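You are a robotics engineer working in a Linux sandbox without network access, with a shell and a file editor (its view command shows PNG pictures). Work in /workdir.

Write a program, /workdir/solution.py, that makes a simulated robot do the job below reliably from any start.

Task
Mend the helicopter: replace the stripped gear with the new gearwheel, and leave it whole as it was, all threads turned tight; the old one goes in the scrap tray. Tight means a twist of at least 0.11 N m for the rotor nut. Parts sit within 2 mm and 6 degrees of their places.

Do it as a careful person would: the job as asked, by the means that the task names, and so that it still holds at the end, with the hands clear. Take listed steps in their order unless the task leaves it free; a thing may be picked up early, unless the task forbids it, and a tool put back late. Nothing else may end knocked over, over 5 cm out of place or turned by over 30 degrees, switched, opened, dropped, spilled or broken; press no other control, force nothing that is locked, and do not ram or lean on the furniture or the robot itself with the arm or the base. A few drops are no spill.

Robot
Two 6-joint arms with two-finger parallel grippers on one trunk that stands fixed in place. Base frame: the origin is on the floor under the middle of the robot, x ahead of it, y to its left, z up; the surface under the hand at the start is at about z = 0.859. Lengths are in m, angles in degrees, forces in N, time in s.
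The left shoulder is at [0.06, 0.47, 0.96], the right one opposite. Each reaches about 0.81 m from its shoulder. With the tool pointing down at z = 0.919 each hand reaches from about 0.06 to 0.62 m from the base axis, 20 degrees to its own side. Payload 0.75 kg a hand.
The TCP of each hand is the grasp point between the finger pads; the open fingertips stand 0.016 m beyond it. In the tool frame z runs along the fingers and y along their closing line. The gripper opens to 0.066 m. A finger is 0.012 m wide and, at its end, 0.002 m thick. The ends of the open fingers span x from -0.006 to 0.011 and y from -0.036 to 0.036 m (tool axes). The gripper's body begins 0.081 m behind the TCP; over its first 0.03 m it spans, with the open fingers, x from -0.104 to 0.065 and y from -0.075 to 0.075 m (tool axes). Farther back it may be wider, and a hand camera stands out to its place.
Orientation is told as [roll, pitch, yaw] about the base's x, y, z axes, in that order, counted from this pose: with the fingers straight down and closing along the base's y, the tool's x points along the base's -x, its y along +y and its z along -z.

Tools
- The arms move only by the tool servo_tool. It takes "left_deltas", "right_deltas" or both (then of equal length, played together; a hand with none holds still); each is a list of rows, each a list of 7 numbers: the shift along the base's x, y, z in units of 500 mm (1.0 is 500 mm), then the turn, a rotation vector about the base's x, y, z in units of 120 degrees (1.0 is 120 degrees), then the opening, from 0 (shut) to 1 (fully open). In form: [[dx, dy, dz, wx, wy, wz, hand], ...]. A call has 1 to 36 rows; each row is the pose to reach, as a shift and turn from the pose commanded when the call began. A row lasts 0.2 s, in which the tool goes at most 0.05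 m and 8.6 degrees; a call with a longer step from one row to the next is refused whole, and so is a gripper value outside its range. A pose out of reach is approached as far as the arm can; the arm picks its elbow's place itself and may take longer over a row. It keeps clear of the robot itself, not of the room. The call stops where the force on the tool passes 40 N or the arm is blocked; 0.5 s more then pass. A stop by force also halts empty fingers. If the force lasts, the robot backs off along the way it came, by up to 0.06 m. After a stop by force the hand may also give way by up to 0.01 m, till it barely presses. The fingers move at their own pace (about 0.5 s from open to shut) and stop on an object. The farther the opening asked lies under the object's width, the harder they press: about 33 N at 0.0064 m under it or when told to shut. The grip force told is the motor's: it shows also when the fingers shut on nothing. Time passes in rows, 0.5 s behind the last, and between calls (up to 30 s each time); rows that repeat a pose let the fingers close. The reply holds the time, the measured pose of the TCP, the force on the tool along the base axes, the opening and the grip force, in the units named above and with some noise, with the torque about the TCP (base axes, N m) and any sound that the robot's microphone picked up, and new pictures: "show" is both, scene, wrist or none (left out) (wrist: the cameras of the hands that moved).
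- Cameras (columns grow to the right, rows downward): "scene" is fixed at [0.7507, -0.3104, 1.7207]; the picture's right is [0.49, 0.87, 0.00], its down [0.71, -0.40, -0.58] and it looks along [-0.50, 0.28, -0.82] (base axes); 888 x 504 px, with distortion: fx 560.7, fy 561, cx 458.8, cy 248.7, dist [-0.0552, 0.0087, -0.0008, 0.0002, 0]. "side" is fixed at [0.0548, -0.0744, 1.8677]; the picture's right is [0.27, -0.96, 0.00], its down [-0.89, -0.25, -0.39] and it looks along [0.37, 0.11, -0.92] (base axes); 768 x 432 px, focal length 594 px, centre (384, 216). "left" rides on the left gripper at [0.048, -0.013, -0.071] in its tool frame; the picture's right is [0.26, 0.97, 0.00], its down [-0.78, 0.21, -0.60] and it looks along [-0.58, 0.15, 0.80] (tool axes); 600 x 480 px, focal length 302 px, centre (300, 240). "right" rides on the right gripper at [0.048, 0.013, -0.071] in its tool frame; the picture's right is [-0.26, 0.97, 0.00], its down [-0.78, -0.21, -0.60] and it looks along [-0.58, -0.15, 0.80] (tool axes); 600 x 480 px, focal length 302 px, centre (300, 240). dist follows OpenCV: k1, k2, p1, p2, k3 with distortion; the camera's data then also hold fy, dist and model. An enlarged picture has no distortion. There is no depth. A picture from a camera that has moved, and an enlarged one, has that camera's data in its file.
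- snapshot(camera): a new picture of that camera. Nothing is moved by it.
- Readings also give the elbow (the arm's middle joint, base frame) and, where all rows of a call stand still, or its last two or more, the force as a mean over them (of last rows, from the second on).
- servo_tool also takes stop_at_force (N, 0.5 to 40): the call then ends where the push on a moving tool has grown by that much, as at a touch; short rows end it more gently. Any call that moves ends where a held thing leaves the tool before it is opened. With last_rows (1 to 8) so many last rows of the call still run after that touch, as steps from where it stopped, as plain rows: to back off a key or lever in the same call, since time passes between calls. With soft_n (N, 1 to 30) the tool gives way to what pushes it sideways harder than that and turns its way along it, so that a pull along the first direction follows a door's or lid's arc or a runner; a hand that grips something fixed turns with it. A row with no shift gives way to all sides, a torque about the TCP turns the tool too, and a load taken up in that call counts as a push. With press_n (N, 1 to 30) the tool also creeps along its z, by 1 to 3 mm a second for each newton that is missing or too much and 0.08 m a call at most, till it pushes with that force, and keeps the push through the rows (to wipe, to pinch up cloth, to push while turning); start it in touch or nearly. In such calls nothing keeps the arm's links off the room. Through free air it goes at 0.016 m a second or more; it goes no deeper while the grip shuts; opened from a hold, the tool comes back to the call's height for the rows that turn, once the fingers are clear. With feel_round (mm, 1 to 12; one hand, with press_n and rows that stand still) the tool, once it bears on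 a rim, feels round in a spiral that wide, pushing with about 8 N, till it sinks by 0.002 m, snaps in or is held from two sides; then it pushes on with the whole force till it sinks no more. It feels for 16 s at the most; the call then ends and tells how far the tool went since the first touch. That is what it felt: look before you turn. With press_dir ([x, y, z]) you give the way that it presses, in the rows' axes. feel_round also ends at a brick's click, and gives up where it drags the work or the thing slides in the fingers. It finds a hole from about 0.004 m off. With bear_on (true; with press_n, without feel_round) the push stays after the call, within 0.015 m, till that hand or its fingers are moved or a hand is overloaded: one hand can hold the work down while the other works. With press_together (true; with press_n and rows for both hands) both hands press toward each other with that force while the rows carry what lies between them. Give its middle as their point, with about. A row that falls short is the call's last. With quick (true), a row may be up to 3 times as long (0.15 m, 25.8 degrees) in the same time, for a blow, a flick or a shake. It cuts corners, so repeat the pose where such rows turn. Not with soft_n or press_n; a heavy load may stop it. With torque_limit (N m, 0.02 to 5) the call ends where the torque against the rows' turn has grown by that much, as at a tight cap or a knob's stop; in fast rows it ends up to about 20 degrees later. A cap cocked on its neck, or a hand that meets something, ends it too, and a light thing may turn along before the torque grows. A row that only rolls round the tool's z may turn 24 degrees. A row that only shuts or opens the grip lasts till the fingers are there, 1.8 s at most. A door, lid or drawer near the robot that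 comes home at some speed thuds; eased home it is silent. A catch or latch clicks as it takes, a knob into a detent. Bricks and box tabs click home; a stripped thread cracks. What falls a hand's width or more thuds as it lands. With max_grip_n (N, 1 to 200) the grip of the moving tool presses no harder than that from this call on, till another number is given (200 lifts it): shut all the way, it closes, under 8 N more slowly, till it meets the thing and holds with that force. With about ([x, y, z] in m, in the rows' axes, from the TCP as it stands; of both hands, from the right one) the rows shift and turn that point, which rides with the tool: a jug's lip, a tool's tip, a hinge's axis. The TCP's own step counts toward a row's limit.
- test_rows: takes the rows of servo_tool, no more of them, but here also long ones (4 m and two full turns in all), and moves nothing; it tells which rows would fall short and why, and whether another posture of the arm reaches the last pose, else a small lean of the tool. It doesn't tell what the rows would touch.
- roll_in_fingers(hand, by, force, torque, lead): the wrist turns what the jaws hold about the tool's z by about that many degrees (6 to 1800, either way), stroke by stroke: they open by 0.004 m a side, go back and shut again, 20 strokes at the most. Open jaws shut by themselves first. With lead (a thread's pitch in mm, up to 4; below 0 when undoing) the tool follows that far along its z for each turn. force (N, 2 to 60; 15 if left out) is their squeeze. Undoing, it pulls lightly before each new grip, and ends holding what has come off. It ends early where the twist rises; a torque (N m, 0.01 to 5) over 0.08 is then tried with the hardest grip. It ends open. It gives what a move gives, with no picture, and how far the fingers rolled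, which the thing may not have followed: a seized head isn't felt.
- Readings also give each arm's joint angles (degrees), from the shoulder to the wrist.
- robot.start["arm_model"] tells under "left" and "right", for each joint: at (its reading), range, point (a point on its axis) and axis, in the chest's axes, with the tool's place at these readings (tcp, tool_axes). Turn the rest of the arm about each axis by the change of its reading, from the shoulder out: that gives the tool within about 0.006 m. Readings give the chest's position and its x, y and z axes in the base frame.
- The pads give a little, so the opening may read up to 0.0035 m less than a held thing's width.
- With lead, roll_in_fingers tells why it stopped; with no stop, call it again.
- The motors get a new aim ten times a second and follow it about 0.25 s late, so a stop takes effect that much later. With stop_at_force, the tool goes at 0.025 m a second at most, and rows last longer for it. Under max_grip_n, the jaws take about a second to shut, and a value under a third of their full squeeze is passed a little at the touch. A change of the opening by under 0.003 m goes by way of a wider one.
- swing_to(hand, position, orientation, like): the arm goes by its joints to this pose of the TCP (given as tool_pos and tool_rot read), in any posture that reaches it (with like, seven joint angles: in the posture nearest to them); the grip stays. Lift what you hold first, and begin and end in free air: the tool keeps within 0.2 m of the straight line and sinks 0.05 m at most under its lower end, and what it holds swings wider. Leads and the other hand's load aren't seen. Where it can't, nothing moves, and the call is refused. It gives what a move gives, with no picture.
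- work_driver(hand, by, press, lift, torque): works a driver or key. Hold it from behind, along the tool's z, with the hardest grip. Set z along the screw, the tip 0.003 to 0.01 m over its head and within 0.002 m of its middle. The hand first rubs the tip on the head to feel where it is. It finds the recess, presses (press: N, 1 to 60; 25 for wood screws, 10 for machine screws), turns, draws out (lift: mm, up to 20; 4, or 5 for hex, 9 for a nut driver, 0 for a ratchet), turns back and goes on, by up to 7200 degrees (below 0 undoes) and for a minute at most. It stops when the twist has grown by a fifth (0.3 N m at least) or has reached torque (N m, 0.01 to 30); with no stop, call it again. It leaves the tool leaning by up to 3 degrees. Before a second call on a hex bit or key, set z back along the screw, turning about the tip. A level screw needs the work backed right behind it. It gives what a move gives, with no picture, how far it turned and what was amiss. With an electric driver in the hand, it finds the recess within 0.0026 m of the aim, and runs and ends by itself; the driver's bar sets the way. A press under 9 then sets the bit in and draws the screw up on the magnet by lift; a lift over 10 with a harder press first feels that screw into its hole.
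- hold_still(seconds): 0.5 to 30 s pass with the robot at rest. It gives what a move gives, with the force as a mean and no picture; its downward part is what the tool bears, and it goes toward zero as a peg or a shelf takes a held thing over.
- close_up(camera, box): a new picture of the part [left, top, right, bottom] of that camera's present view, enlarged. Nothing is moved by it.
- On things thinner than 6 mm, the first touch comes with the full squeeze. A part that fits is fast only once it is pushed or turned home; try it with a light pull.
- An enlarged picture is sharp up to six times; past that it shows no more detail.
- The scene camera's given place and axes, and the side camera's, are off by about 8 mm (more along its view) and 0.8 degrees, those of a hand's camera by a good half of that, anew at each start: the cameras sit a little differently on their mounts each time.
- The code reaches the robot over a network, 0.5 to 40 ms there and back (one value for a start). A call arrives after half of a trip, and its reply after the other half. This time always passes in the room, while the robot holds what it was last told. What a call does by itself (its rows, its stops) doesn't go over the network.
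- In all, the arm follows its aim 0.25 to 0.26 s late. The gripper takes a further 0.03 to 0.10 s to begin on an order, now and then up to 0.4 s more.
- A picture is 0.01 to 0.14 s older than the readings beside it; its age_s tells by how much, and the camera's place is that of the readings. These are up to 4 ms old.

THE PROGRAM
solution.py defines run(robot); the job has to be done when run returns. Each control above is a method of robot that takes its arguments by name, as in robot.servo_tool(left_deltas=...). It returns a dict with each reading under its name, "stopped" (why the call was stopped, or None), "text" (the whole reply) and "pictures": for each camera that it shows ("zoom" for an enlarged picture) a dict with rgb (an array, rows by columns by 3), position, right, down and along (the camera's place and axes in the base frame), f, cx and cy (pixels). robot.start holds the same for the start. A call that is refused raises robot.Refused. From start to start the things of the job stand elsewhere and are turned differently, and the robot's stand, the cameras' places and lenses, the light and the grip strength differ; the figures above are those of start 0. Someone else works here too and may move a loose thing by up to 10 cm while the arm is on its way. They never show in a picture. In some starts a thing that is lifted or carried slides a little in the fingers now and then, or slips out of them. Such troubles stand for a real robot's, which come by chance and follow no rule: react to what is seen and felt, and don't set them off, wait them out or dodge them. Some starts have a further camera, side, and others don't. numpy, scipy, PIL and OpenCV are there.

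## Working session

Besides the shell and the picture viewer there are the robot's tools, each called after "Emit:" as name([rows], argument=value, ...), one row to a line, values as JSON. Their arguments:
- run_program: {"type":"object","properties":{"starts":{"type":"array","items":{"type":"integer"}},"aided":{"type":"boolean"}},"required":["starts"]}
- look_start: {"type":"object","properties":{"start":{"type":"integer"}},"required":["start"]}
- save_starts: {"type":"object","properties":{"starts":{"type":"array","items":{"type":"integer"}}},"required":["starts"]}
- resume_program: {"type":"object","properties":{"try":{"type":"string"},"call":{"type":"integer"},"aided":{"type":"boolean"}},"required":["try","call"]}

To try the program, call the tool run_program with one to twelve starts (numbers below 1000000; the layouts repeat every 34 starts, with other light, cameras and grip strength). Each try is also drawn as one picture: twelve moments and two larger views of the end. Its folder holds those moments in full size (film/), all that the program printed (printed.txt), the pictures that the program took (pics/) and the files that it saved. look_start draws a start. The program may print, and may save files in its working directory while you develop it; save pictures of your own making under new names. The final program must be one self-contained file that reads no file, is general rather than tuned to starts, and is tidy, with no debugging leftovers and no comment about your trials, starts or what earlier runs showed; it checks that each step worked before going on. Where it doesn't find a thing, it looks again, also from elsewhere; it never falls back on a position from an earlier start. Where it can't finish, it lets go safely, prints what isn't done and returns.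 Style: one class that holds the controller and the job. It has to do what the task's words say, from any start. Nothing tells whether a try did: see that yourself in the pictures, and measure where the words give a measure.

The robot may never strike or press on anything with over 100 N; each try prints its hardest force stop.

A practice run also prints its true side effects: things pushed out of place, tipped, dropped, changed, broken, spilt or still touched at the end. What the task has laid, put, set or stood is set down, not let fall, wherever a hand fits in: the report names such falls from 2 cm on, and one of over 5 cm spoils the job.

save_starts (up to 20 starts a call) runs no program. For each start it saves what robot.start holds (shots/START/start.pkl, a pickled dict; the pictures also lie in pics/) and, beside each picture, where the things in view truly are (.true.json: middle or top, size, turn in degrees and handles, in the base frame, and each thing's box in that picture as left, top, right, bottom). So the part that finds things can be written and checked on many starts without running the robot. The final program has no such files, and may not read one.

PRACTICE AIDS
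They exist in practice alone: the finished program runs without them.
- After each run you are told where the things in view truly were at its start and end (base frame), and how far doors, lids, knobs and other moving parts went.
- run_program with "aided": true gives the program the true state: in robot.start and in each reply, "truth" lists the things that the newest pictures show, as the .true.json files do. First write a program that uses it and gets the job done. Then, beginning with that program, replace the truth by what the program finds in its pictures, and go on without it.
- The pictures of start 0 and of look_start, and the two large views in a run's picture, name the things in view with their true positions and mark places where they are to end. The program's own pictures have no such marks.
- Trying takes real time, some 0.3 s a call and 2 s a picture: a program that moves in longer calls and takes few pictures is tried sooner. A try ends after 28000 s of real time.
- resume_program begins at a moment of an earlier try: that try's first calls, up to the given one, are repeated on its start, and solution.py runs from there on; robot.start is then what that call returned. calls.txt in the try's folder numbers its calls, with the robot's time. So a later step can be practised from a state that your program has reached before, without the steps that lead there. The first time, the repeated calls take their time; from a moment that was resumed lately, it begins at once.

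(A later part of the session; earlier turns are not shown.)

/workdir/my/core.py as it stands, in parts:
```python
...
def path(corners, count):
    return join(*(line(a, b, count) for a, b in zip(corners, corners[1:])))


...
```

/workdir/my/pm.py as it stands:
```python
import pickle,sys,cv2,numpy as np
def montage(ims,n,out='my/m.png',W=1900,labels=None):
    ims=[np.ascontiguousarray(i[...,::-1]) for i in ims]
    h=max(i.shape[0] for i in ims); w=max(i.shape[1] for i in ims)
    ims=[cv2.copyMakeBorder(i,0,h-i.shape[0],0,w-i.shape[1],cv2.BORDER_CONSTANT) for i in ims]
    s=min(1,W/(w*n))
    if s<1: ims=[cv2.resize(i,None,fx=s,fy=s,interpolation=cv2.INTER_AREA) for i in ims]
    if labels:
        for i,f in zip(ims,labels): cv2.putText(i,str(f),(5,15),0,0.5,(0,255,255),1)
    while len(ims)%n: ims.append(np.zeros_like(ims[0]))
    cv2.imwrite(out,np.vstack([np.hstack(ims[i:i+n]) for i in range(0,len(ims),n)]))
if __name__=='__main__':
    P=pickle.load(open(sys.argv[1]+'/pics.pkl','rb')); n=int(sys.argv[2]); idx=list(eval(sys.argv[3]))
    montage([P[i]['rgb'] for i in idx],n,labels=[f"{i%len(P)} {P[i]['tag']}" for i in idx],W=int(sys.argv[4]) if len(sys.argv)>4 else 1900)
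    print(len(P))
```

Emit:
run_program(starts=[297,298,299,300,301,302,303,304,305,306,307,308])

```text
start 297: the program ran to its end; ended at 1262 s after 729 calls; force stops 0; side effects: none; picture: runs/056_start297/film.png
truly, at the start (base frame, m): gearwheel middle [0.359, 0.45, 0.876], turned 114.0 degrees; bearing bridge middle [0.448, 0.17, 0.945], turned -90.0 degrees; swashplate middle [0.448, 0.17, 0.961], turned -90.0 degrees; rotor head middle [0.448, 0.17, 0.985], turned -90.0 degrees; rotor nut middle [0.448, 0.17, 1.006], turned -90.0 degrees; stripped gear middle [0.448, 0.17, 0.928], turned -90.0 degrees; scrap tray top [0.413, -0.215, 0.872], turned -90.0 degrees; model helicopter middle [0.448, 0.092, 0.938], turned -90.0 degrees; scrap tray middle [0.413, -0.215, 0.881], turned -90.0 degrees; nut driver middle [0.605, 0.32, 0.877], turned 180.0 degrees; speed controller board middle [0.64, 0.19, 0.882], turned -90.0 degrees
truly, at the end (base frame, m): gearwheel middle [0.443, 0.178, 0.928], turned 89.0 degrees; bearing bridge middle [0.443, 0.178, 0.945], turned -91.0 degrees; swashplate middle [0.443, 0.178, 0.961], turned -92.0 degrees; rotor head middle [0.443, 0.178, 0.985], turned -92.0 degrees; rotor nut middle [0.443, 0.178, 1.006], turned 81.0 degrees; stripped gear middle [0.414, -0.221, 0.88], turned -147.0 degrees; scrap tray top [0.413, -0.215, 0.872], turned -90.0 degrees; white battery plug middle [0.607, 0.61, 0.872], turned 179.0 degrees; white battery minus lead middle [0.609, 0.683, 0.872]; white battery plus lead middle [0.616, 0.683, 0.872]
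truly, parts that move: pitch stick turns from 0 (shut) to 27 (open) degrees: -0 at the start, -0 to -0 on the way, -0 at the end; tape measure hook slides from 0 (shut) to 50 (open) mm: -0 at the start, -0 to -0 on the way, -0 at the end; roll gimbal turns from 0 (shut) to 25 (open) degrees: 0 at the start, 0 to 0 on the way, 0 at the end; throttle stick turns from -27 (shut) to 27 (open) degrees: -27 at the start, -27 to -27 on the way, -27 at the end; temperature dial turns from 0 (shut) to 240 (open) degrees: 0 at the start, 0 to 0 on the way, 0 at the end; soldering station switch turns from -12 (shut) to 12 (open) degrees: -12 at the start, -12 to -12 on the way, -12 at the end; transmitter power switch turns from -12 (shut) to 12 (open) degrees: -12 at the start, -12 to -12 on the way, -12 at the end; fume fan switch turns from -12 (shut) to 12 (open) degrees: -12 at the start, -12 to -12 on the way, -12 at the end
Trying again: the swashplate was not where it had been.
The nut is tight at about 0.20 N m.
The helicopter is mended.

start 298: the program ran to its end; ended at 1313 s after 728 calls; force stops 0; side effects: none; picture: runs/056_start298/film.png
truly, at the start (base frame, m): gearwheel middle [0.437, 0.431, 0.876], turned -93.0 degrees; bearing bridge middle [0.498, 0.22, 0.945], turned -90.0 degrees; swashplate middle [0.498, 0.22, 0.961], turned -90.0 degrees; rotor head middle [0.498, 0.22, 0.985], turned -90.0 degrees; rotor nut middle [0.498, 0.22, 1.006], turned -90.0 degrees; stripped gear middle [0.498, 0.22, 0.928], turned -90.0 degrees; scrap tray top [0.463, -0.165, 0.872], turned -90.0 degrees; model helicopter middle [0.498, 0.142, 0.938], turned -90.0 degrees; nut driver middle [0.655, 0.37, 0.877], turned 180.0 degrees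; scrap tray middle [0.463, -0.165, 0.881], turned -90.0 degrees
truly, at the end (base frame, m): gearwheel middle [0.488, 0.224, 0.928], turned -91.0 degrees; bearing bridge middle [0.488, 0.224, 0.945], turned -92.0 degrees; swashplate middle [0.488, 0.224, 0.961], turned -92.0 degrees; rotor head middle [0.488, 0.224, 0.985], turned -92.0 degrees; rotor nut middle [0.488, 0.224, 1.006], turned 118.0 degrees; stripped gear middle [0.463, -0.166, 0.88], turned -149.0 degrees; scrap tray top [0.463, -0.165, 0.872], turned -90.0 degrees
truly, parts that move: pitch stick turns from 0 (shut) to 27 (open) degrees: -0 at the start, -0 to -0 on the way, -0 at the end; tape measure hook slides from 0 (shut) to 50 (open) mm: -0 at the start, -0 to -0 on the way, -0 at the end; roll gimbal turns from 0 (shut) to 25 (open) degrees: 0 at the start, 0 to 0 on the way, 0 at the end; fume fan switch turns from -12 (shut) to 12 (open) degrees: -12 at the start, -12 to -12 on the way, -12 at the end; fan rotor turns from 0 (shut) to 360 (open) degrees: 0 at the start, 0 to 0 on the way, 0 at the end; throttle stick turns from -27 (shut) to 27 (open) degrees: -27 at the start, -27 to -27 on the way, -27 at the end; temperature dial turns from 0 (shut) to 240 (open) degrees: 0 at the start, 0 to 0 on the way, 0 at the end; transmitter power switch turns from -12 (shut) to 12 (open) degrees: -12 at the start, -12 to -12 on the way, -12 at the end
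The nut is tight at about 0.21 N m.
The helicopter is mended.

start 299: the program ran to its end; ended at 1226 s after 715 calls; force stops 0; side effects: none; picture: runs/056_start299/film.png
truly, at the start (base frame, m): gearwheel middle [0.353, 0.462, 0.876], turned -133.0 degrees; bearing bridge middle [0.448, 0.27, 0.945], turned -90.0 degrees; swashplate middle [0.448, 0.27, 0.961], turned -90.0 degrees; rotor head middle [0.448, 0.27, 0.985], turned -90.0 degrees; rotor nut middle [0.448, 0.27, 1.006], turned -90.0 degrees; stripped gear middle [0.448, 0.27, 0.928], turned -90.0 degrees; scrap tray top [0.413, -0.115, 0.872], turned -90.0 degrees; model helicopter middle [0.448, 0.192, 0.938], turned -90.0 degrees; nut driver middle [0.605, 0.42, 0.877], turned 180.0 degrees; flight battery middle [0.665, 0.491, 0.883], turned 91.0 degrees; blue battery plus lead middle [0.653, 0.587, 0.872]
truly, at the end (base frame, m): gearwheel middle [0.436, 0.276, 0.928], turned -154.0 degrees; bearing bridge middle [0.436, 0.276, 0.945], turned -93.0 degrees; swashplate middle [0.436, 0.276, 0.961], turned -94.0 degrees; rotor head middle [0.436, 0.276, 0.985], turned -94.0 degrees; rotor nut middle [0.436, 0.276, 1.006], turned 104.0 degrees; stripped gear middle [0.419, -0.113, 0.88], turned -90.0 degrees; scrap tray top [0.413, -0.115, 0.872], turned -90.0 degrees; model helicopter middle [0.431, 0.198, 0.938], turned -94.0 degrees; nut driver middle [0.605, 0.42, 0.877], turned 180.0 degrees; white battery plug middle [0.607, 0.71, 0.872], turned 179.0 degrees
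truly, parts that move: temperature dial turns from 0 (shut) to 240 (open) degrees: 0 at the start, 0 to 0 on the way, 0 at the end; pitch stick turns from 0 (shut) to 27 (open) degrees: -0 at the start, -0 to -0 on the way, -0 at the end; tape measure hook slides from 0 (shut) to 50 (open) mm: -0 at the start, -0 to -0 on the way, -0 at the end; soldering station switch turns from -12 (shut) to 12 (open) degrees: -12 at the start, -12 to -12 on the way, -12 at the end; throttle stick turns from -27 (shut) to 27 (open) degrees: -27 at the start, -27 to -27 on the way, -27 at the end; transmitter power switch turns from -12 (shut) to 12 (open) degrees: -12 at the start, -12 to -12 on the way, -12 at the end; roll gimbal turns from 0 (shut) to 25 (open) degrees: 0 at the start, 0 to 0 on the way, 0 at the end; yaw gimbal turns from 0 (shut) to 25 (open) degrees: 0 at the start, 0 to 0 on the way, 0 at the end
The nut is tight at about 0.23 N m.
The helicopter is mended.

start 300: the program ran to its end; ended at 1143 s after 672 calls; force stops 0; side effects: none; picture: runs/056_start300/film.png
truly, at the start (base frame, m): gearwheel middle [0.483, 0.458, 0.876], turned 4.0 degrees; bearing bridge middle [0.448, 0.27, 0.945], turned -90.0 degrees; swashplate middle [0.448, 0.27, 0.961], turned -90.0 degrees; rotor head middle [0.448, 0.27, 0.985], turned -90.0 degrees; rotor nut middle [0.448, 0.27, 1.006], turned -90.0 degrees; stripped gear middle [0.448, 0.27, 0.928], turned -90.0 degrees; scrap tray top [0.413, -0.115, 0.872], turned -90.0 degrees; model helicopter middle [0.448, 0.192, 0.938], turned -90.0 degrees; nut driver middle [0.605, 0.42, 0.877], turned 180.0 degrees
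truly, at the end (base frame, m): gearwheel middle [0.448, 0.269, 0.928], turned -33.0 degrees; bearing bridge middle [0.449, 0.269, 0.945], turned -92.0 degrees; swashplate middle [0.449, 0.268, 0.961], turned -93.0 degrees; rotor head middle [0.449, 0.269, 0.985], turned -93.0 degrees; rotor nut middle [0.449, 0.269, 1.006], turned 68.0 degrees; stripped gear middle [0.411, -0.117, 0.88], turned -149.0 degrees; scrap tray top [0.413, -0.115, 0.872], turned -90.0 degrees; model helicopter middle [0.446, 0.191, 0.938], turned -92.0 degrees; white battery plug middle [0.607, 0.71, 0.872], turned 179.0 degrees; nut driver middle [0.605, 0.42, 0.877], turned 180.0 degrees
truly, parts that move: temperature dial turns from 0 (shut) to 240 (open) degrees: 0 at the start, 0 to 0 on the way, 0 at the end; pitch stick turns from 0 (shut) to 27 (open) degrees: -0 at the start, -0 to -0 on the way, -0 at the end; tape measure hook slides from 0 (shut) to 50 (open) mm: -0 at the start, -0 to -0 on the way, -0 at the end; throttle stick turns from -27 (shut) to 27 (open) degrees: -27 at the start, -27 to -27 on the way, -27 at the end; transmitter power switch turns from -12 (shut) to 12 (open) degrees: -12 at the start, -12 to -12 on the way, -12 at the end; yaw gimbal turns from 0 (shut) to 25 (open) degrees: 0 at the start, 0 to 0 on the way, 0 at the end; roll gimbal turns from 0 (shut) to 25 (open) degrees: 0 at the start, 0 to 0 on the way, 0 at the end; top steel drawer cabinet drawer slides from 0 (shut) to 315 (open) mm: 0 at the start, 0 to 0 on the way, 0 at the end
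The nut is tight at about 0.26 N m.
The helicopter is mended.

start 301: the program ran to its end; ended at 1189 s after 695 calls; force stops 0; side effects: none; picture: runs/056_start301/film.png
truly, at the start (base frame, m): gearwheel middle [0.285, 0.254, 0.876], turned 61.0 degrees; bearing bridge middle [0.398, 0.17, 0.945], turned -90.0 degrees; swashplate middle [0.398, 0.17, 0.961], turned -90.0 degrees; rotor head middle [0.398, 0.17, 0.985], turned -90.0 degrees; rotor nut middle [0.398, 0.17, 1.006], turned -90.0 degrees; stripped gear middle [0.398, 0.17, 0.928], turned -90.0 degrees; scrap tray top [0.363, -0.215, 0.872], turned -90.0 degrees; model helicopter middle [0.398, 0.092, 0.938], turned -90.0 degrees; nut driver middle [0.555, 0.32, 0.877], turned 180.0 degrees; scrap tray middle [0.363, -0.215, 0.881], turned -90.0 degrees; speed controller board middle [0.59, 0.19, 0.882], turned -90.0 degrees; flight battery middle [0.615, 0.391, 0.883], turned 91.0 degrees
truly, at the end (base frame, m): gearwheel middle [0.393, 0.174, 0.928], turned 32.0 degrees; bearing bridge middle [0.393, 0.173, 0.945], turned -87.0 degrees; swashplate middle [0.393, 0.174, 0.961], turned -87.0 degrees; rotor head middle [0.393, 0.174, 0.985], turned -87.0 degrees; rotor nut middle [0.392, 0.174, 1.006], turned 96.0 degrees; stripped gear middle [0.362, -0.213, 0.88], turned -150.0 degrees; scrap tray top [0.363, -0.215, 0.872], turned -90.0 degrees; white battery plug middle [0.557, 0.61, 0.872], turned 179.0 degrees; white battery minus lead middle [0.559, 0.683, 0.872]; white battery plus lead middle [0.566, 0.683, 0.872]; blue battery plug middle [0.61, 0.56, 0.872], turned 1.0 degrees; blue battery plus lead middle [0.603, 0.487, 0.872]; blue battery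 minus lead middle [0.611, 0.487, 0.872]; nut driver middle [0.555, 0.32, 0.877], turned 180.0 degrees; orange battery plug middle [0.631, 0.65, 0.872], turned -178.0 degrees
truly, parts that move: temperature dial turns from 0 (shut) to 240 (open) degrees: 0 at the start, 0 to 0 on the way, 0 at the end; pitch stick turns from 0 (shut) to 27 (open) degrees: -0 at the start, -0 to -0 on the way, -0 at the end; tape measure hook slides from 0 (shut) to 50 (open) mm: -0 at the start, -0 to -0 on the way, -0 at the end; throttle stick turns from -27 (shut) to 27 (open) degrees: -27 at the start, -27 to -27 on the way, -27 at the end; transmitter power switch turns from -12 (shut) to 12 (open) degrees: -12 at the start, -12 to -12 on the way, -12 at the end; roll gimbal turns from 0 (shut) to 25 (open) degrees: 0 at the start, 0 to 0 on the way, 0 at the end; yaw gimbal turns from 0 (shut) to 25 (open) degrees: 0 at the start, 0 to 0 on the way, 0 at the end; store button slides from 0 (shut) to 2 (open) mm: -0 at the start, -0 to -0 on the way, -0 at the end
The nut is tight at about 0.21 N m.
The helicopter is mended.

start 302: the program ran to its end; ended at 1164 s after 678 calls; force stops 0; side effects: none; picture: runs/056_start302/film.png
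truly, at the start (base frame, m): gearwheel middle [0.353, 0.303, 0.876], turned -79.0 degrees; bearing bridge middle [0.448, 0.12, 0.945], turned -90.0 degrees; swashplate middle [0.448, 0.12, 0.961], turned -90.0 degrees; rotor head middle [0.448, 0.12, 0.985], turned -90.0 degrees; rotor nut middle [0.448, 0.12, 1.006], turned -90.0 degrees; stripped gear middle [0.448, 0.12, 0.928], turned -90.0 degrees; scrap tray top [0.413, -0.265, 0.872], turned -90.0 degrees; model helicopter middle [0.448, 0.042, 0.938], turned -90.0 degrees; scrap tray middle [0.413, -0.265, 0.881], turned -90.0 degrees; nut driver middle [0.605, 0.27, 0.877], turned 180.0 degrees; speed controller board middle [0.64, 0.14, 0.882], turned -90.0 degrees
truly, at the end (base frame, m): gearwheel middle [0.439, 0.127, 0.928], turned -93.0 degrees; bearing bridge middle [0.439, 0.128, 0.945], turned -93.0 degrees; swashplate middle [0.439, 0.128, 0.961], turned -94.0 degrees; rotor head middle [0.439, 0.128, 0.985], turned -93.0 degrees; rotor nut middle [0.439, 0.128, 1.006], turned 108.0 degrees; stripped gear middle [0.41, -0.277, 0.88], turned -149.0 degrees; scrap tray top [0.413, -0.265, 0.872], turned -90.0 degrees; white battery plug middle [0.607, 0.56, 0.872], turned 179.0 degrees; white battery minus lead middle [0.609, 0.633, 0.872]; white battery plus lead middle [0.616, 0.633, 0.872]; scrap tray middle [0.413, -0.265, 0.881], turned -90.0 degrees; flight battery middle [0.608, 0.729, 0.883], turned -91.0 degrees
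truly, parts that move: pitch stick turns from 0 (shut) to 27 (open) degrees: -0 at the start, -0 to -0 on the way, -0 at the end; roll gimbal turns from 0 (shut) to 25 (open) degrees: 0 at the start, 0 to 0 on the way, 0 at the end; tape measure hook slides from 0 (shut) to 50 (open) mm: -0 at the start, -0 to -0 on the way, -0 at the end; rear left motor turns from 0 (shut) to 360 (open) degrees: -0 at the start, -0 to -0 on the way, -0 at the end; temperature dial turns from 0 (shut) to 240 (open) degrees: 0 at the start, 0 to 0 on the way, 0 at the end; throttle stick turns from -27 (shut) to 27 (open) degrees: -27 at the start, -27 to -27 on the way, -27 at the end; transmitter power switch turns from -12 (shut) to 12 (open) degrees: -12 at the start, -12 to -12 on the way, -12 at the end; yaw gimbal turns from 0 (shut) to 25 (open) degrees: 0 at the start, 0 to 0 on the way, 0 at the end
The nut is tight at about 0.19 N m.
The helicopter is mended.

start 303: the program ran to its end; ended at 1209 s after 707 calls; force stops 0; side effects: none; picture: runs/056_start303/film.png
truly, at the start (base frame, m): gearwheel middle [0.597, 0.212, 0.876], turned 62.0 degrees; bearing bridge middle [0.498, 0.22, 0.945], turned -90.0 degrees; swashplate middle [0.498, 0.22, 0.961], turned -90.0 degrees; rotor head middle [0.498, 0.22, 0.985], turned -90.0 degrees; rotor nut middle [0.498, 0.22, 1.006], turned -90.0 degrees; stripped gear middle [0.498, 0.22, 0.928], turned -90.0 degrees; scrap tray top [0.463, -0.165, 0.872], turned -90.0 degrees; model helicopter middle [0.498, 0.142, 0.938], turned -90.0 degrees; scrap tray middle [0.463, -0.165, 0.881], turned -90.0 degrees
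truly, at the end (base frame, m): gearwheel middle [0.492, 0.225, 0.928], turned 144.0 degrees; bearing bridge middle [0.492, 0.225, 0.945], turned -96.0 degrees; swashplate middle [0.492, 0.225, 0.961], turned -96.0 degrees; rotor head middle [0.492, 0.225, 0.985], turned -97.0 degrees; rotor nut middle [0.492, 0.225, 1.006], turned 98.0 degrees; stripped gear middle [0.463, -0.165, 0.88], turned -149.0 degrees; scrap tray top [0.463, -0.165, 0.872], turned -90.0 degrees
truly, parts that move: pitch stick turns from 0 (shut) to 27 (open) degrees: -0 at the start, -0 to -0 on the way, -0 at the end; tape measure hook slides from 0 (shut) to 50 (open) mm: -0 at the start, -0 to -0 on the way, -0 at the end; roll gimbal turns from 0 (shut) to 25 (open) degrees: 0 at the start, 0 to 0 on the way, 0 at the end; transmitter power switch turns from -12 (shut) to 12 (open) degrees: -12 at the start, -12 to -12 on the way, -12 at the end; temperature dial turns from 0 (shut) to 240 (open) degrees: 0 at the start, 0 to 0 on the way, 0 at the end; throttle stick turns from -27 (shut) to 27 (open) degrees: -27 at the start, -27 to -27 on the way, -27 at the end; yaw gimbal turns from 0 (shut) to 25 (open) degrees: 0 at the start, 0 to 0 on the way, 0 at the end; fume fan switch turns from -12 (shut) to 12 (open) degrees: -12 at the start, -12 to -12 on the way, -12 at the end
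Trying again: the old gear slipped out of the fingers.
The nut is tight at about 0.25 N m.
The helicopter is mended.

start 304: the program ran to its end; ended at 1343 s after 770 calls; force stops 0; side effects: none; picture: runs/056_start304/film.png
truly, at the start (base frame, m): gearwheel middle [0.404, 0.316, 0.876], turned 99.0 degrees; bearing bridge middle [0.448, 0.12, 0.945], turned -90.0 degrees; swashplate middle [0.448, 0.12, 0.961], turned -90.0 degrees; rotor head middle [0.448, 0.12, 0.985], turned -90.0 degrees; rotor nut middle [0.448, 0.12, 1.006], turned -90.0 degrees; stripped gear middle [0.448, 0.12, 0.928], turned -90.0 degrees; scrap tray top [0.413, -0.265, 0.872], turned -90.0 degrees; model helicopter middle [0.448, 0.042, 0.938], turned -90.0 degrees; scrap tray middle [0.413, -0.265, 0.881], turned -90.0 degrees; nut driver middle [0.605, 0.27, 0.877], turned 180.0 degrees; speed controller board middle [0.64, 0.14, 0.882], turned -90.0 degrees
truly, at the end (base frame, m): gearwheel middle [0.439, 0.126, 0.928], turned 87.0 degrees; bearing bridge middle [0.439, 0.126, 0.945], turned -92.0 degrees; swashplate middle [0.439, 0.126, 0.961], turned -93.0 degrees; rotor head middle [0.439, 0.126, 0.985], turned -93.0 degrees; rotor nut middle [0.438, 0.126, 1.006], turned 96.0 degrees; stripped gear middle [0.41, -0.27, 0.88], turned -149.0 degrees; scrap tray top [0.413, -0.265, 0.872], turned -90.0 degrees; white battery plug middle [0.607, 0.56, 0.872], turned 179.0 degrees; white battery minus lead middle [0.609, 0.633, 0.872]; white battery plus lead middle [0.616, 0.633, 0.872]; scrap tray middle [0.413, -0.265, 0.881], turned -90.0 degrees
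truly, parts that move: pitch stick turns from 0 (shut) to 27 (open) degrees: -0 at the start, -0 to -0 on the way, -0 at the end; roll gimbal turns from 0 (shut) to 25 (open) degrees: 0 at the start, 0 to 0 on the way, 0 at the end; tape measure hook slides from 0 (shut) to 50 (open) mm: -0 at the start, -0 to -0 on the way, -0 at the end; rear left motor turns from 0 (shut) to 360 (open) degrees: -0 at the start, -0 to -0 on the way, -0 at the end; throttle stick turns from -27 (shut) to 27 (open) degrees: -27 at the start, -27 to -27 on the way, -27 at the end; temperature dial turns from 0 (shut) to 240 (open) degrees: 0 at the start, 0 to 0 on the way, 0 at the end; transmitter power switch turns from -12 (shut) to 12 (open) degrees: -12 at the start, -12 to -12 on the way, -12 at the end; charge current dial turns from 0 (shut) to 240 (open) degrees: 0 at the start, 0 to 0 on the way, 0 at the end
Trying again: the bridge was not where it had been.
The nut is tight at about 0.20 N m.
The helicopter is mended.

start 305: the program ran to its end; ended at 1185 s after 689 calls; force stops 0; side effects: none; picture: runs/056_start305/film.png
truly, at the start (base frame, m): gearwheel middle [0.424, 0.419, 0.876], turned -55.0 degrees; bearing bridge middle [0.398, 0.17, 0.945], turned -90.0 degrees; swashplate middle [0.398, 0.17, 0.961], turned -90.0 degrees; rotor head middle [0.398, 0.17, 0.985], turned -90.0 degrees; rotor nut middle [0.398, 0.17, 1.006], turned -90.0 degrees; stripped gear middle [0.398, 0.17, 0.928], turned -90.0 degrees; scrap tray top [0.363, -0.215, 0.872], turned -90.0 degrees; model helicopter middle [0.398, 0.092, 0.938], turned -90.0 degrees; nut driver middle [0.555, 0.32, 0.877], turned 180.0 degrees; scrap tray middle [0.363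, -0.215, 0.881], turned -90.0 degrees; flight battery middle [0.615, 0.391, 0.883], turned 91.0 degrees; speed controller board middle [0.59, 0.19, 0.882], turned -90.0 degrees; blue battery plus lead middle [0.603, 0.487, 0.872]; blue battery minus lead middle [0.611, 0.487, 0.872]
truly, at the end (base frame, m): gearwheel middle [0.391, 0.175, 0.928], turned -89.0 degrees; bearing bridge middle [0.391, 0.175, 0.945], turned -89.0 degrees; swashplate middle [0.391, 0.175, 0.961], turned -89.0 degrees; rotor head middle [0.391, 0.175, 0.985], turned -90.0 degrees; rotor nut middle [0.391, 0.175, 1.006], turned 91.0 degrees; stripped gear middle [0.368, -0.215, 0.88], turned -150.0 degrees; scrap tray top [0.363, -0.215, 0.872], turned -90.0 degrees; white battery plug middle [0.557, 0.61, 0.872], turned 179.0 degrees; white battery minus lead middle [0.559, 0.683, 0.872]; white battery plus lead middle [0.566, 0.683, 0.872]; blue battery plug middle [0.61, 0.56, 0.872], turned 1.0 degrees; blue battery plus lead middle [0.603, 0.487, 0.872]; flight battery middle [0.558, 0.779, 0.883], turned -91.0 degrees; blue battery minus lead middle [0.611, 0.487, 0.872]; orange battery plug middle [0.631, 0.65, 0.872], turned -178.0 degrees; nut driver middle [0.555, 0.32, 0.877], turned 180.0 degrees
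truly, parts that move: pitch stick turns from 0 (shut) to 27 (open) degrees: -0 at the start, -0 to -0 on the way, -0 at the end; tape measure hook slides from 0 (shut) to 50 (open) mm: -0 at the start, -0 to -0 on the way, -0 at the end; throttle stick turns from -27 (shut) to 27 (open) degrees: -27 at the start, -27 to -27 on the way, -27 at the end; temperature dial turns from 0 (shut) to 240 (open) degrees: 0 at the start, 0 to 0 on the way, 0 at the end; transmitter power switch turns from -12 (shut) to 12 (open) degrees: -12 at the start, -12 to -12 on the way, -12 at the end; yaw gimbal turns from 0 (shut) to 25 (open) degrees: 0 at the start, 0 to 0 on the way, 0 at the end; roll gimbal turns from 0 (shut) to 25 (open) degrees: 0 at the start, 0 to 0 on the way, 0 at the end; fume fan switch turns from -12 (shut) to 12 (open) degrees: -12 at the start, -12 to -12 on the way, -12 at the end
Trying again: the bridge slipped out of the fingers.
Trying again: the new gear was not where it had been.
The nut is tight at about 0.27 N m.
The helicopter is mended.

start 306: the program ran to its end; ended at 1213 s after 739 calls; force stops 0; side effects: none; picture: runs/056_start306/film.png
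truly, at the start (base frame, m): gearwheel middle [0.348, 0.279, 0.876], turned -93.0 degrees; bearing bridge middle [0.448, 0.12, 0.945], turned -90.0 degrees; swashplate middle [0.448, 0.12, 0.961], turned -90.0 degrees; rotor head middle [0.448, 0.12, 0.985], turned -90.0 degrees; rotor nut middle [0.448, 0.12, 1.006], turned -90.0 degrees; stripped gear middle [0.448, 0.12, 0.928], turned -90.0 degrees; scrap tray top [0.413, -0.265, 0.872], turned -90.0 degrees; model helicopter middle [0.448, 0.042, 0.938], turned -90.0 degrees; scrap tray middle [0.413, -0.265, 0.881], turned -90.0 degrees; nut driver middle [0.605, 0.27, 0.877], turned 180.0 degrees; speed controller board middle [0.64, 0.14, 0.882], turned -90.0 degrees
truly, at the end (base frame, m): gearwheel middle [0.439, 0.129, 0.928], turned -95.0 degrees; bearing bridge middle [0.439, 0.129, 0.945], turned -95.0 degrees; swashplate middle [0.439, 0.129, 0.961], turned -95.0 degrees; rotor head middle [0.439, 0.129, 0.985], turned -96.0 degrees; rotor nut middle [0.439, 0.129, 1.006], turned 129.0 degrees; stripped gear middle [0.414, -0.263, 0.88], turned -148.0 degrees; scrap tray top [0.413, -0.265, 0.872], turned -90.0 degrees; white battery plug middle [0.607, 0.56, 0.872], turned 179.0 degrees; white battery minus lead middle [0.609, 0.633, 0.872]; white battery plus lead middle [0.616, 0.633, 0.872]; scrap tray middle [0.413, -0.265, 0.881], turned -90.0 degrees; flight battery middle [0.608, 0.729, 0.883], turned -91.0 degrees
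truly, parts that move: pitch stick turns from 0 (shut) to 27 (open) degrees: -0 at the start, -0 to -0 on the way, -0 at the end; roll gimbal turns from 0 (shut) to 25 (open) degrees: 0 at the start, 0 to 0 on the way, 0 at the end; tape measure hook slides from 0 (shut) to 50 (open) mm: -0 at the start, -0 to -0 on the way, -0 at the end; rear left motor turns from 0 (shut) to 360 (open) degrees: -0 at the start, -0 to -0 on the way, -0 at the end; temperature dial turns from 0 (shut) to 240 (open) degrees: 0 at the start, 0 to 0 on the way, 0 at the end; throttle stick turns from -27 (shut) to 27 (open) degrees: -27 at the start, -27 to -27 on the way, -27 at the end; transmitter power switch turns from -12 (shut) to 12 (open) degrees: -12 at the start, -12 to -12 on the way, -12 at the end; soldering station switch turns from -12 (shut) to 12 (open) degrees: -12 at the start, -12 to -12 on the way, -12 at the end
The nut is tight at about 0.19 N m.
The helicopter is mended.

start 307: the program ran to its end; ended at 1295 s after 777 calls; force stops 0; side effects: none; picture: runs/056_start307/film.png
truly, at the start (base frame, m): gearwheel middle [0.45, 0.387, 0.876], turned -20.0 degrees; bearing bridge middle [0.398, 0.12, 0.945], turned -90.0 degrees; swashplate middle [0.398, 0.12, 0.961], turned -90.0 degrees; rotor head middle [0.398, 0.12, 0.985], turned -90.0 degrees; rotor nut middle [0.398, 0.12, 1.006], turned -90.0 degrees; stripped gear middle [0.398, 0.12, 0.928], turned -90.0 degrees; scrap tray top [0.363, -0.265, 0.872], turned -90.0 degrees; model helicopter middle [0.398, 0.042, 0.938], turned -90.0 degrees; scrap tray middle [0.363, -0.265, 0.881], turned -90.0 degrees; brass wool ball middle [0.57, -0.04, 0.888], turned -90.0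 degrees; nut driver middle [0.555, 0.27, 0.877], turned 180.0 degrees; soldering iron stand middle [0.635, -0.04, 0.889], turned -90.0 degrees; speed controller board middle [0.59, 0.14, 0.882], turned -90.0 degrees
truly, at the end (base frame, m): gearwheel middle [0.385, 0.13, 0.928], turned -39.0 degrees; bearing bridge middle [0.385, 0.13, 0.945], turned -98.0 degrees; swashplate middle [0.385, 0.13, 0.961], turned -98.0 degrees; rotor head middle [0.385, 0.13, 0.985], turned -99.0 degrees; rotor nut middle [0.386, 0.13, 1.006], turned 176.0 degrees; stripped gear middle [0.36, -0.265, 0.88], turned -90.0 degrees; scrap tray top [0.363, -0.265, 0.872], turned -90.0 degrees; white battery plug middle [0.557, 0.559, 0.872], turned 179.0 degrees; white battery minus lead middle [0.559, 0.633, 0.872]; white battery plus lead middle [0.566, 0.633, 0.872]; flight battery middle [0.558, 0.729, 0.883], turned -91.0 degrees; scrap tray middle [0.363, -0.265, 0.881], turned -90.0 degrees; blue battery plug middle [0.61, 0.51, 0.872], turned 1.0 degrees; orange battery plug middle [0.631, 0.6, 0.872], turned -178.0 degrees; blue battery plus lead middle [0.603, 0.437, 0.872]; orange battery minus lead middle [0.629, 0.673, 0.872]
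truly, parts that move: pitch stick turns from 0 (shut) to 27 (open) degrees: -0 at the start, -0 to -0 on the way, -0 at the end; roll gimbal turns from 0 (shut) to 25 (open) degrees: 0 at the start, 0 to 0 on the way, 0 at the end; rear left motor turns from 0 (shut) to 360 (open) degrees: -0 at the start, -0 to -0 on the way, -0 at the end; tape measure hook slides from 0 (shut) to 50 (open) mm: -0 at the start, -0 to -0 on the way, -0 at the end; throttle stick turns from -27 (shut) to 27 (open) degrees: -27 at the start, -27 to -27 on the way, -27 at the end; temperature dial turns from 0 (shut) to 240 (open) degrees: 0 at the start, 0 to 0 on the way, 0 at the end; charge current dial turns from 0 (shut) to 240 (open) degrees: 0 at the start, 0 to 0 on the way, 0 at the end; yaw gimbal turns from 0 (shut) to 25 (open) degrees: 0 at the start, 0 to 0 on the way, 0 at the end
Trying again: the swashplate does not lie as it did.
Trying again: the swashplate slipped out of the fingers.
The nut is tight at about 0.23 N m.
The helicopter is mended.

start 308: the program ran to its end; ended at 1219 s after 716 calls; force stops 0; side effects: none; picture: runs/056_start308/film.png
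truly, at the start (base frame, m): gearwheel middle [0.278, 0.238, 0.876], turned 63.0 degrees; bearing bridge middle [0.398, 0.07, 0.945], turned -90.0 degrees; swashplate middle [0.398, 0.07, 0.961], turned -90.0 degrees; rotor head middle [0.398, 0.07, 0.985], turned -90.0 degrees; rotor nut middle [0.398, 0.07, 1.006], turned -90.0 degrees; stripped gear middle [0.398, 0.07, 0.928], turned -90.0 degrees; scrap tray top [0.363, -0.315, 0.872], turned -90.0 degrees; model helicopter middle [0.398, -0.008, 0.938], turned -90.0 degrees; brass wool ball middle [0.57, -0.09, 0.888], turned -90.0 degrees; scrap tray middle [0.363, -0.315, 0.881], turned -90.0 degrees; nut driver middle [0.555, 0.22, 0.877], turned 180.0 degrees; speed controller board middle [0.59, 0.09, 0.882], turned -90.0 degrees; flight battery middle [0.615, 0.291, 0.883], turned 91.0 degrees; soldering iron stand middle [0.635, -0.09, 0.889], turned -90.0 degrees; solder reel middle [0.65, -0.005, 0.88], turned -90.0 degrees; soldering iron middle [0.649, -0.09, 0.907], turned -90.0 degrees
truly, at the end (base frame, m): gearwheel middle [0.4, 0.076, 0.928], turned 87.0 degrees; bearing bridge middle [0.4, 0.077, 0.945], turned -93.0 degrees; swashplate middle [0.4, 0.076, 0.961], turned -94.0 degrees; rotor head middle [0.4, 0.076, 0.985], turned -94.0 degrees; rotor nut middle [0.4, 0.076, 1.006], turned 85.0 degrees; stripped gear middle [0.362, -0.316, 0.88], turned -150.0 degrees; scrap tray top [0.363, -0.315, 0.872], turned -90.0 degrees; white battery minus lead middle [0.559, 0.583, 0.872]; scrap tray middle [0.363, -0.315, 0.881], turned -90.0 degrees; white battery plug middle [0.557, 0.509, 0.872], turned 179.0 degrees; blue battery plug middle [0.61, 0.46, 0.872], turned 1.0 degrees
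truly, parts that move: pitch stick turns from 0 (shut) to 27 (open) degrees: -0 at the start, -0 to -0 on the way, -0 at the end; roll gimbal turns from 0 (shut) to 25 (open) degrees: 0 at the start, 0 to 0 on the way, 0 at the end; tape measure hook slides from 0 (shut) to 50 (open) mm: -0 at the start, -0 to -0 on the way, -0 at the end; rear left motor turns from 0 (shut) to 360 (open) degrees: -0 at the start, -0 to -0 on the way, -0 at the end; temperature dial turns from 0 (shut) to 240 (open) degrees: 0 at the start, 0 to 0 on the way, 0 at the end; throttle stick turns from -27 (shut) to 27 (open) degrees: -27 at the start, -27 to -27 on the way, -27 at the end; transmitter power switch turns from -12 (shut) to 12 (open) degrees: -12 at the start, -12 to -12 on the way, -12 at the end; charge current dial turns from 0 (shut) to 240 (open) degrees: 0 at the start, 0 to 0 on the way, 0 at the end
The nut is tight at about 0.23 N m.
The helicopter is mended.
```

```bash
cd /workdir; cat my/ends.py; python3 my/ends.py 056; ls runs/056_start307 runs/056_start307/film
```

```text
import cv2,glob,sys
from pm import montage
ims=[];labs=[]
for d in sorted(sum((glob.glob('/workdir/runs/%s_start*'%r) for r in sys.argv[1:]),[])):
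    f=sorted(glob.glob(d+'/pics/*_zoom.png'),key=lambda f:int(f.split('/')[-1].split('_')[0]))[-1]
    ims.append(cv2.imread(f)[...,::-1]); labs.append(d.split('start')[1])
montage(ims,4,out='/workdir/my/m.png',labels=labs)
runs/056_start307:
calls.txt
film
film.png
pics
printed.txt
solution.py

runs/056_start307/film:
00_0s.png
01_41s.png
02_93s.png
03_130s.png
04_207s.png
05_292s.png
06_457s.png
07_643s.png
08_796s.png
09_933s.png
10_1151s.png
11_1295s.png
```

View /workdir/my/m.png

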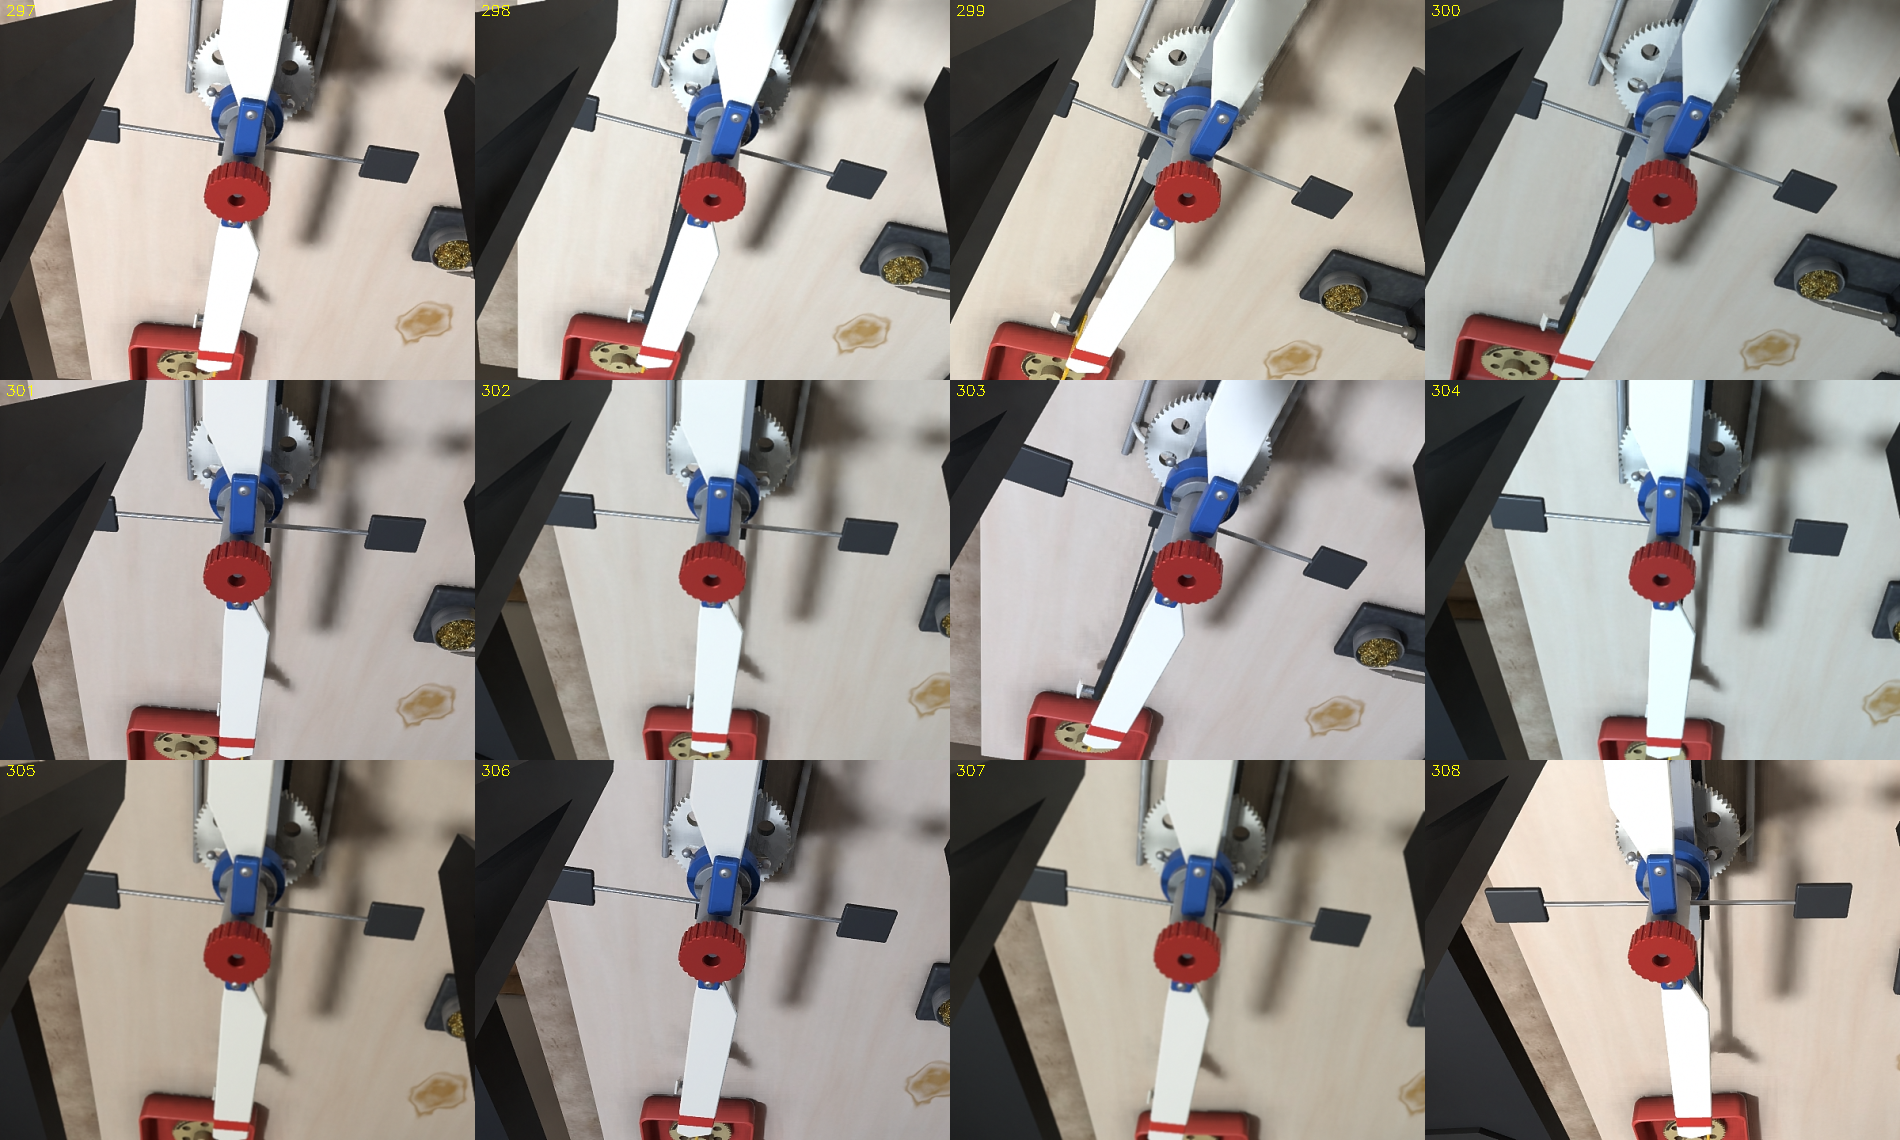

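```bash
cd /workdir; tail -50 runs/056_start307/calls.txt | cut -c1-200; cat runs/056_start307/printed.txt; ls runs/056_start307/pics | tail -30 | tr '\n' ' '; for s in 305 307; do ls runs/056_start$s/pics/*_zoom.png | wc -l; done; python3 - <<'EOF'
import cv2,glob,sys
sys.path.insert(0,'my')
from pm import montage
ims=[];labs=[]
for s in (305,307):
    fs=sorted(glob.glob('runs/056_start%d/pics/*_zoom.png'%s),key=lambda f:int(f.split('/')[-1].split('_')[0]))
    for f in fs[-16:]: ims.append(cv2.imread(f)[...,::-1]); labs.append('%d %s'%(s,f.split('/')[-1]))
montage(ims,8,out='my/m.png',labels=labs)
EOF
```

```text
728 1233.9 s servo_tool
729 1233.9 s snapshot
730 1235.2 s servo_tool
731 1236.4 s servo_tool
732 1237.5 s servo_tool
733 1238.6 s servo_tool
734 1238.7 s snapshot
735 1240.0 s servo_tool
736 1241.5 s servo_tool
737 1243.3 s servo_tool
738 1244.8 s servo_tool
739 1246.5 s servo_tool
740 1246.5 s snapshot
741 1249.3 s servo_tool
742 1250.5 s servo_tool
743 1252.0 s servo_tool
744 1253.1 s servo_tool
745 1254.2 s servo_tool
746 1255.3 s servo_tool
747 1256.5 s servo_tool
748 1257.6 s servo_tool
749 1257.6 s snapshot
750 1259.0 s servo_tool
751 1260.1 s servo_tool
752 1261.2 s servo_tool
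753 1262.3 s servo_tool
754 1262.3 s snapshot
755 1263.7 s servo_tool
756 1264.8 s servo_tool
757 1265.9 s servo_tool
758 1267.1 s servo_tool
759 1267.1 s snapshot
760 1269.4 s servo_tool
761 1269.5 s snapshot
762 1270.8 s servo_tool
763 1270.8 s snapshot
764 1272.2 s servo_tool
765 1273.3 s servo_tool
766 1274.8 s servo_tool
767 1277.2 s servo_tool
768 1280.7 s servo_tool
769 1282.2 s servo_tool
770 1282.3 s snapshot
771 1286.0 s servo_tool
772 1286.0 s snapshot
773 1286.3 s snapshot
774 1286.6 s close_up
775 1291.1 s servo_tool
776 1292.8 s servo_tool
777 1294.7 s servo_tool
Trying again: the swashplate does not lie as it did.
Trying again: the swashplate slipped out of the fingers.
The nut is tight at about 0.23 N m.
The helicopter is mended.
773_left.json 773_left.png 778_left.json 778_left.png 783_left.json 783_left.png 788_left.json 788_left.png 793_left.json 793_left.png 799_left.json 799_left.png 808_left.json 808_left.png 813_left.json 813_left.png 818_left.json 818_left.png 820_left.json 820_left.png 822_left.json 822_left.png 830_left.json 830_left.png 832_left.json 832_left.png 833_left.json 833_left.png 834_zoom.json 834_zoom.png 25
27
```

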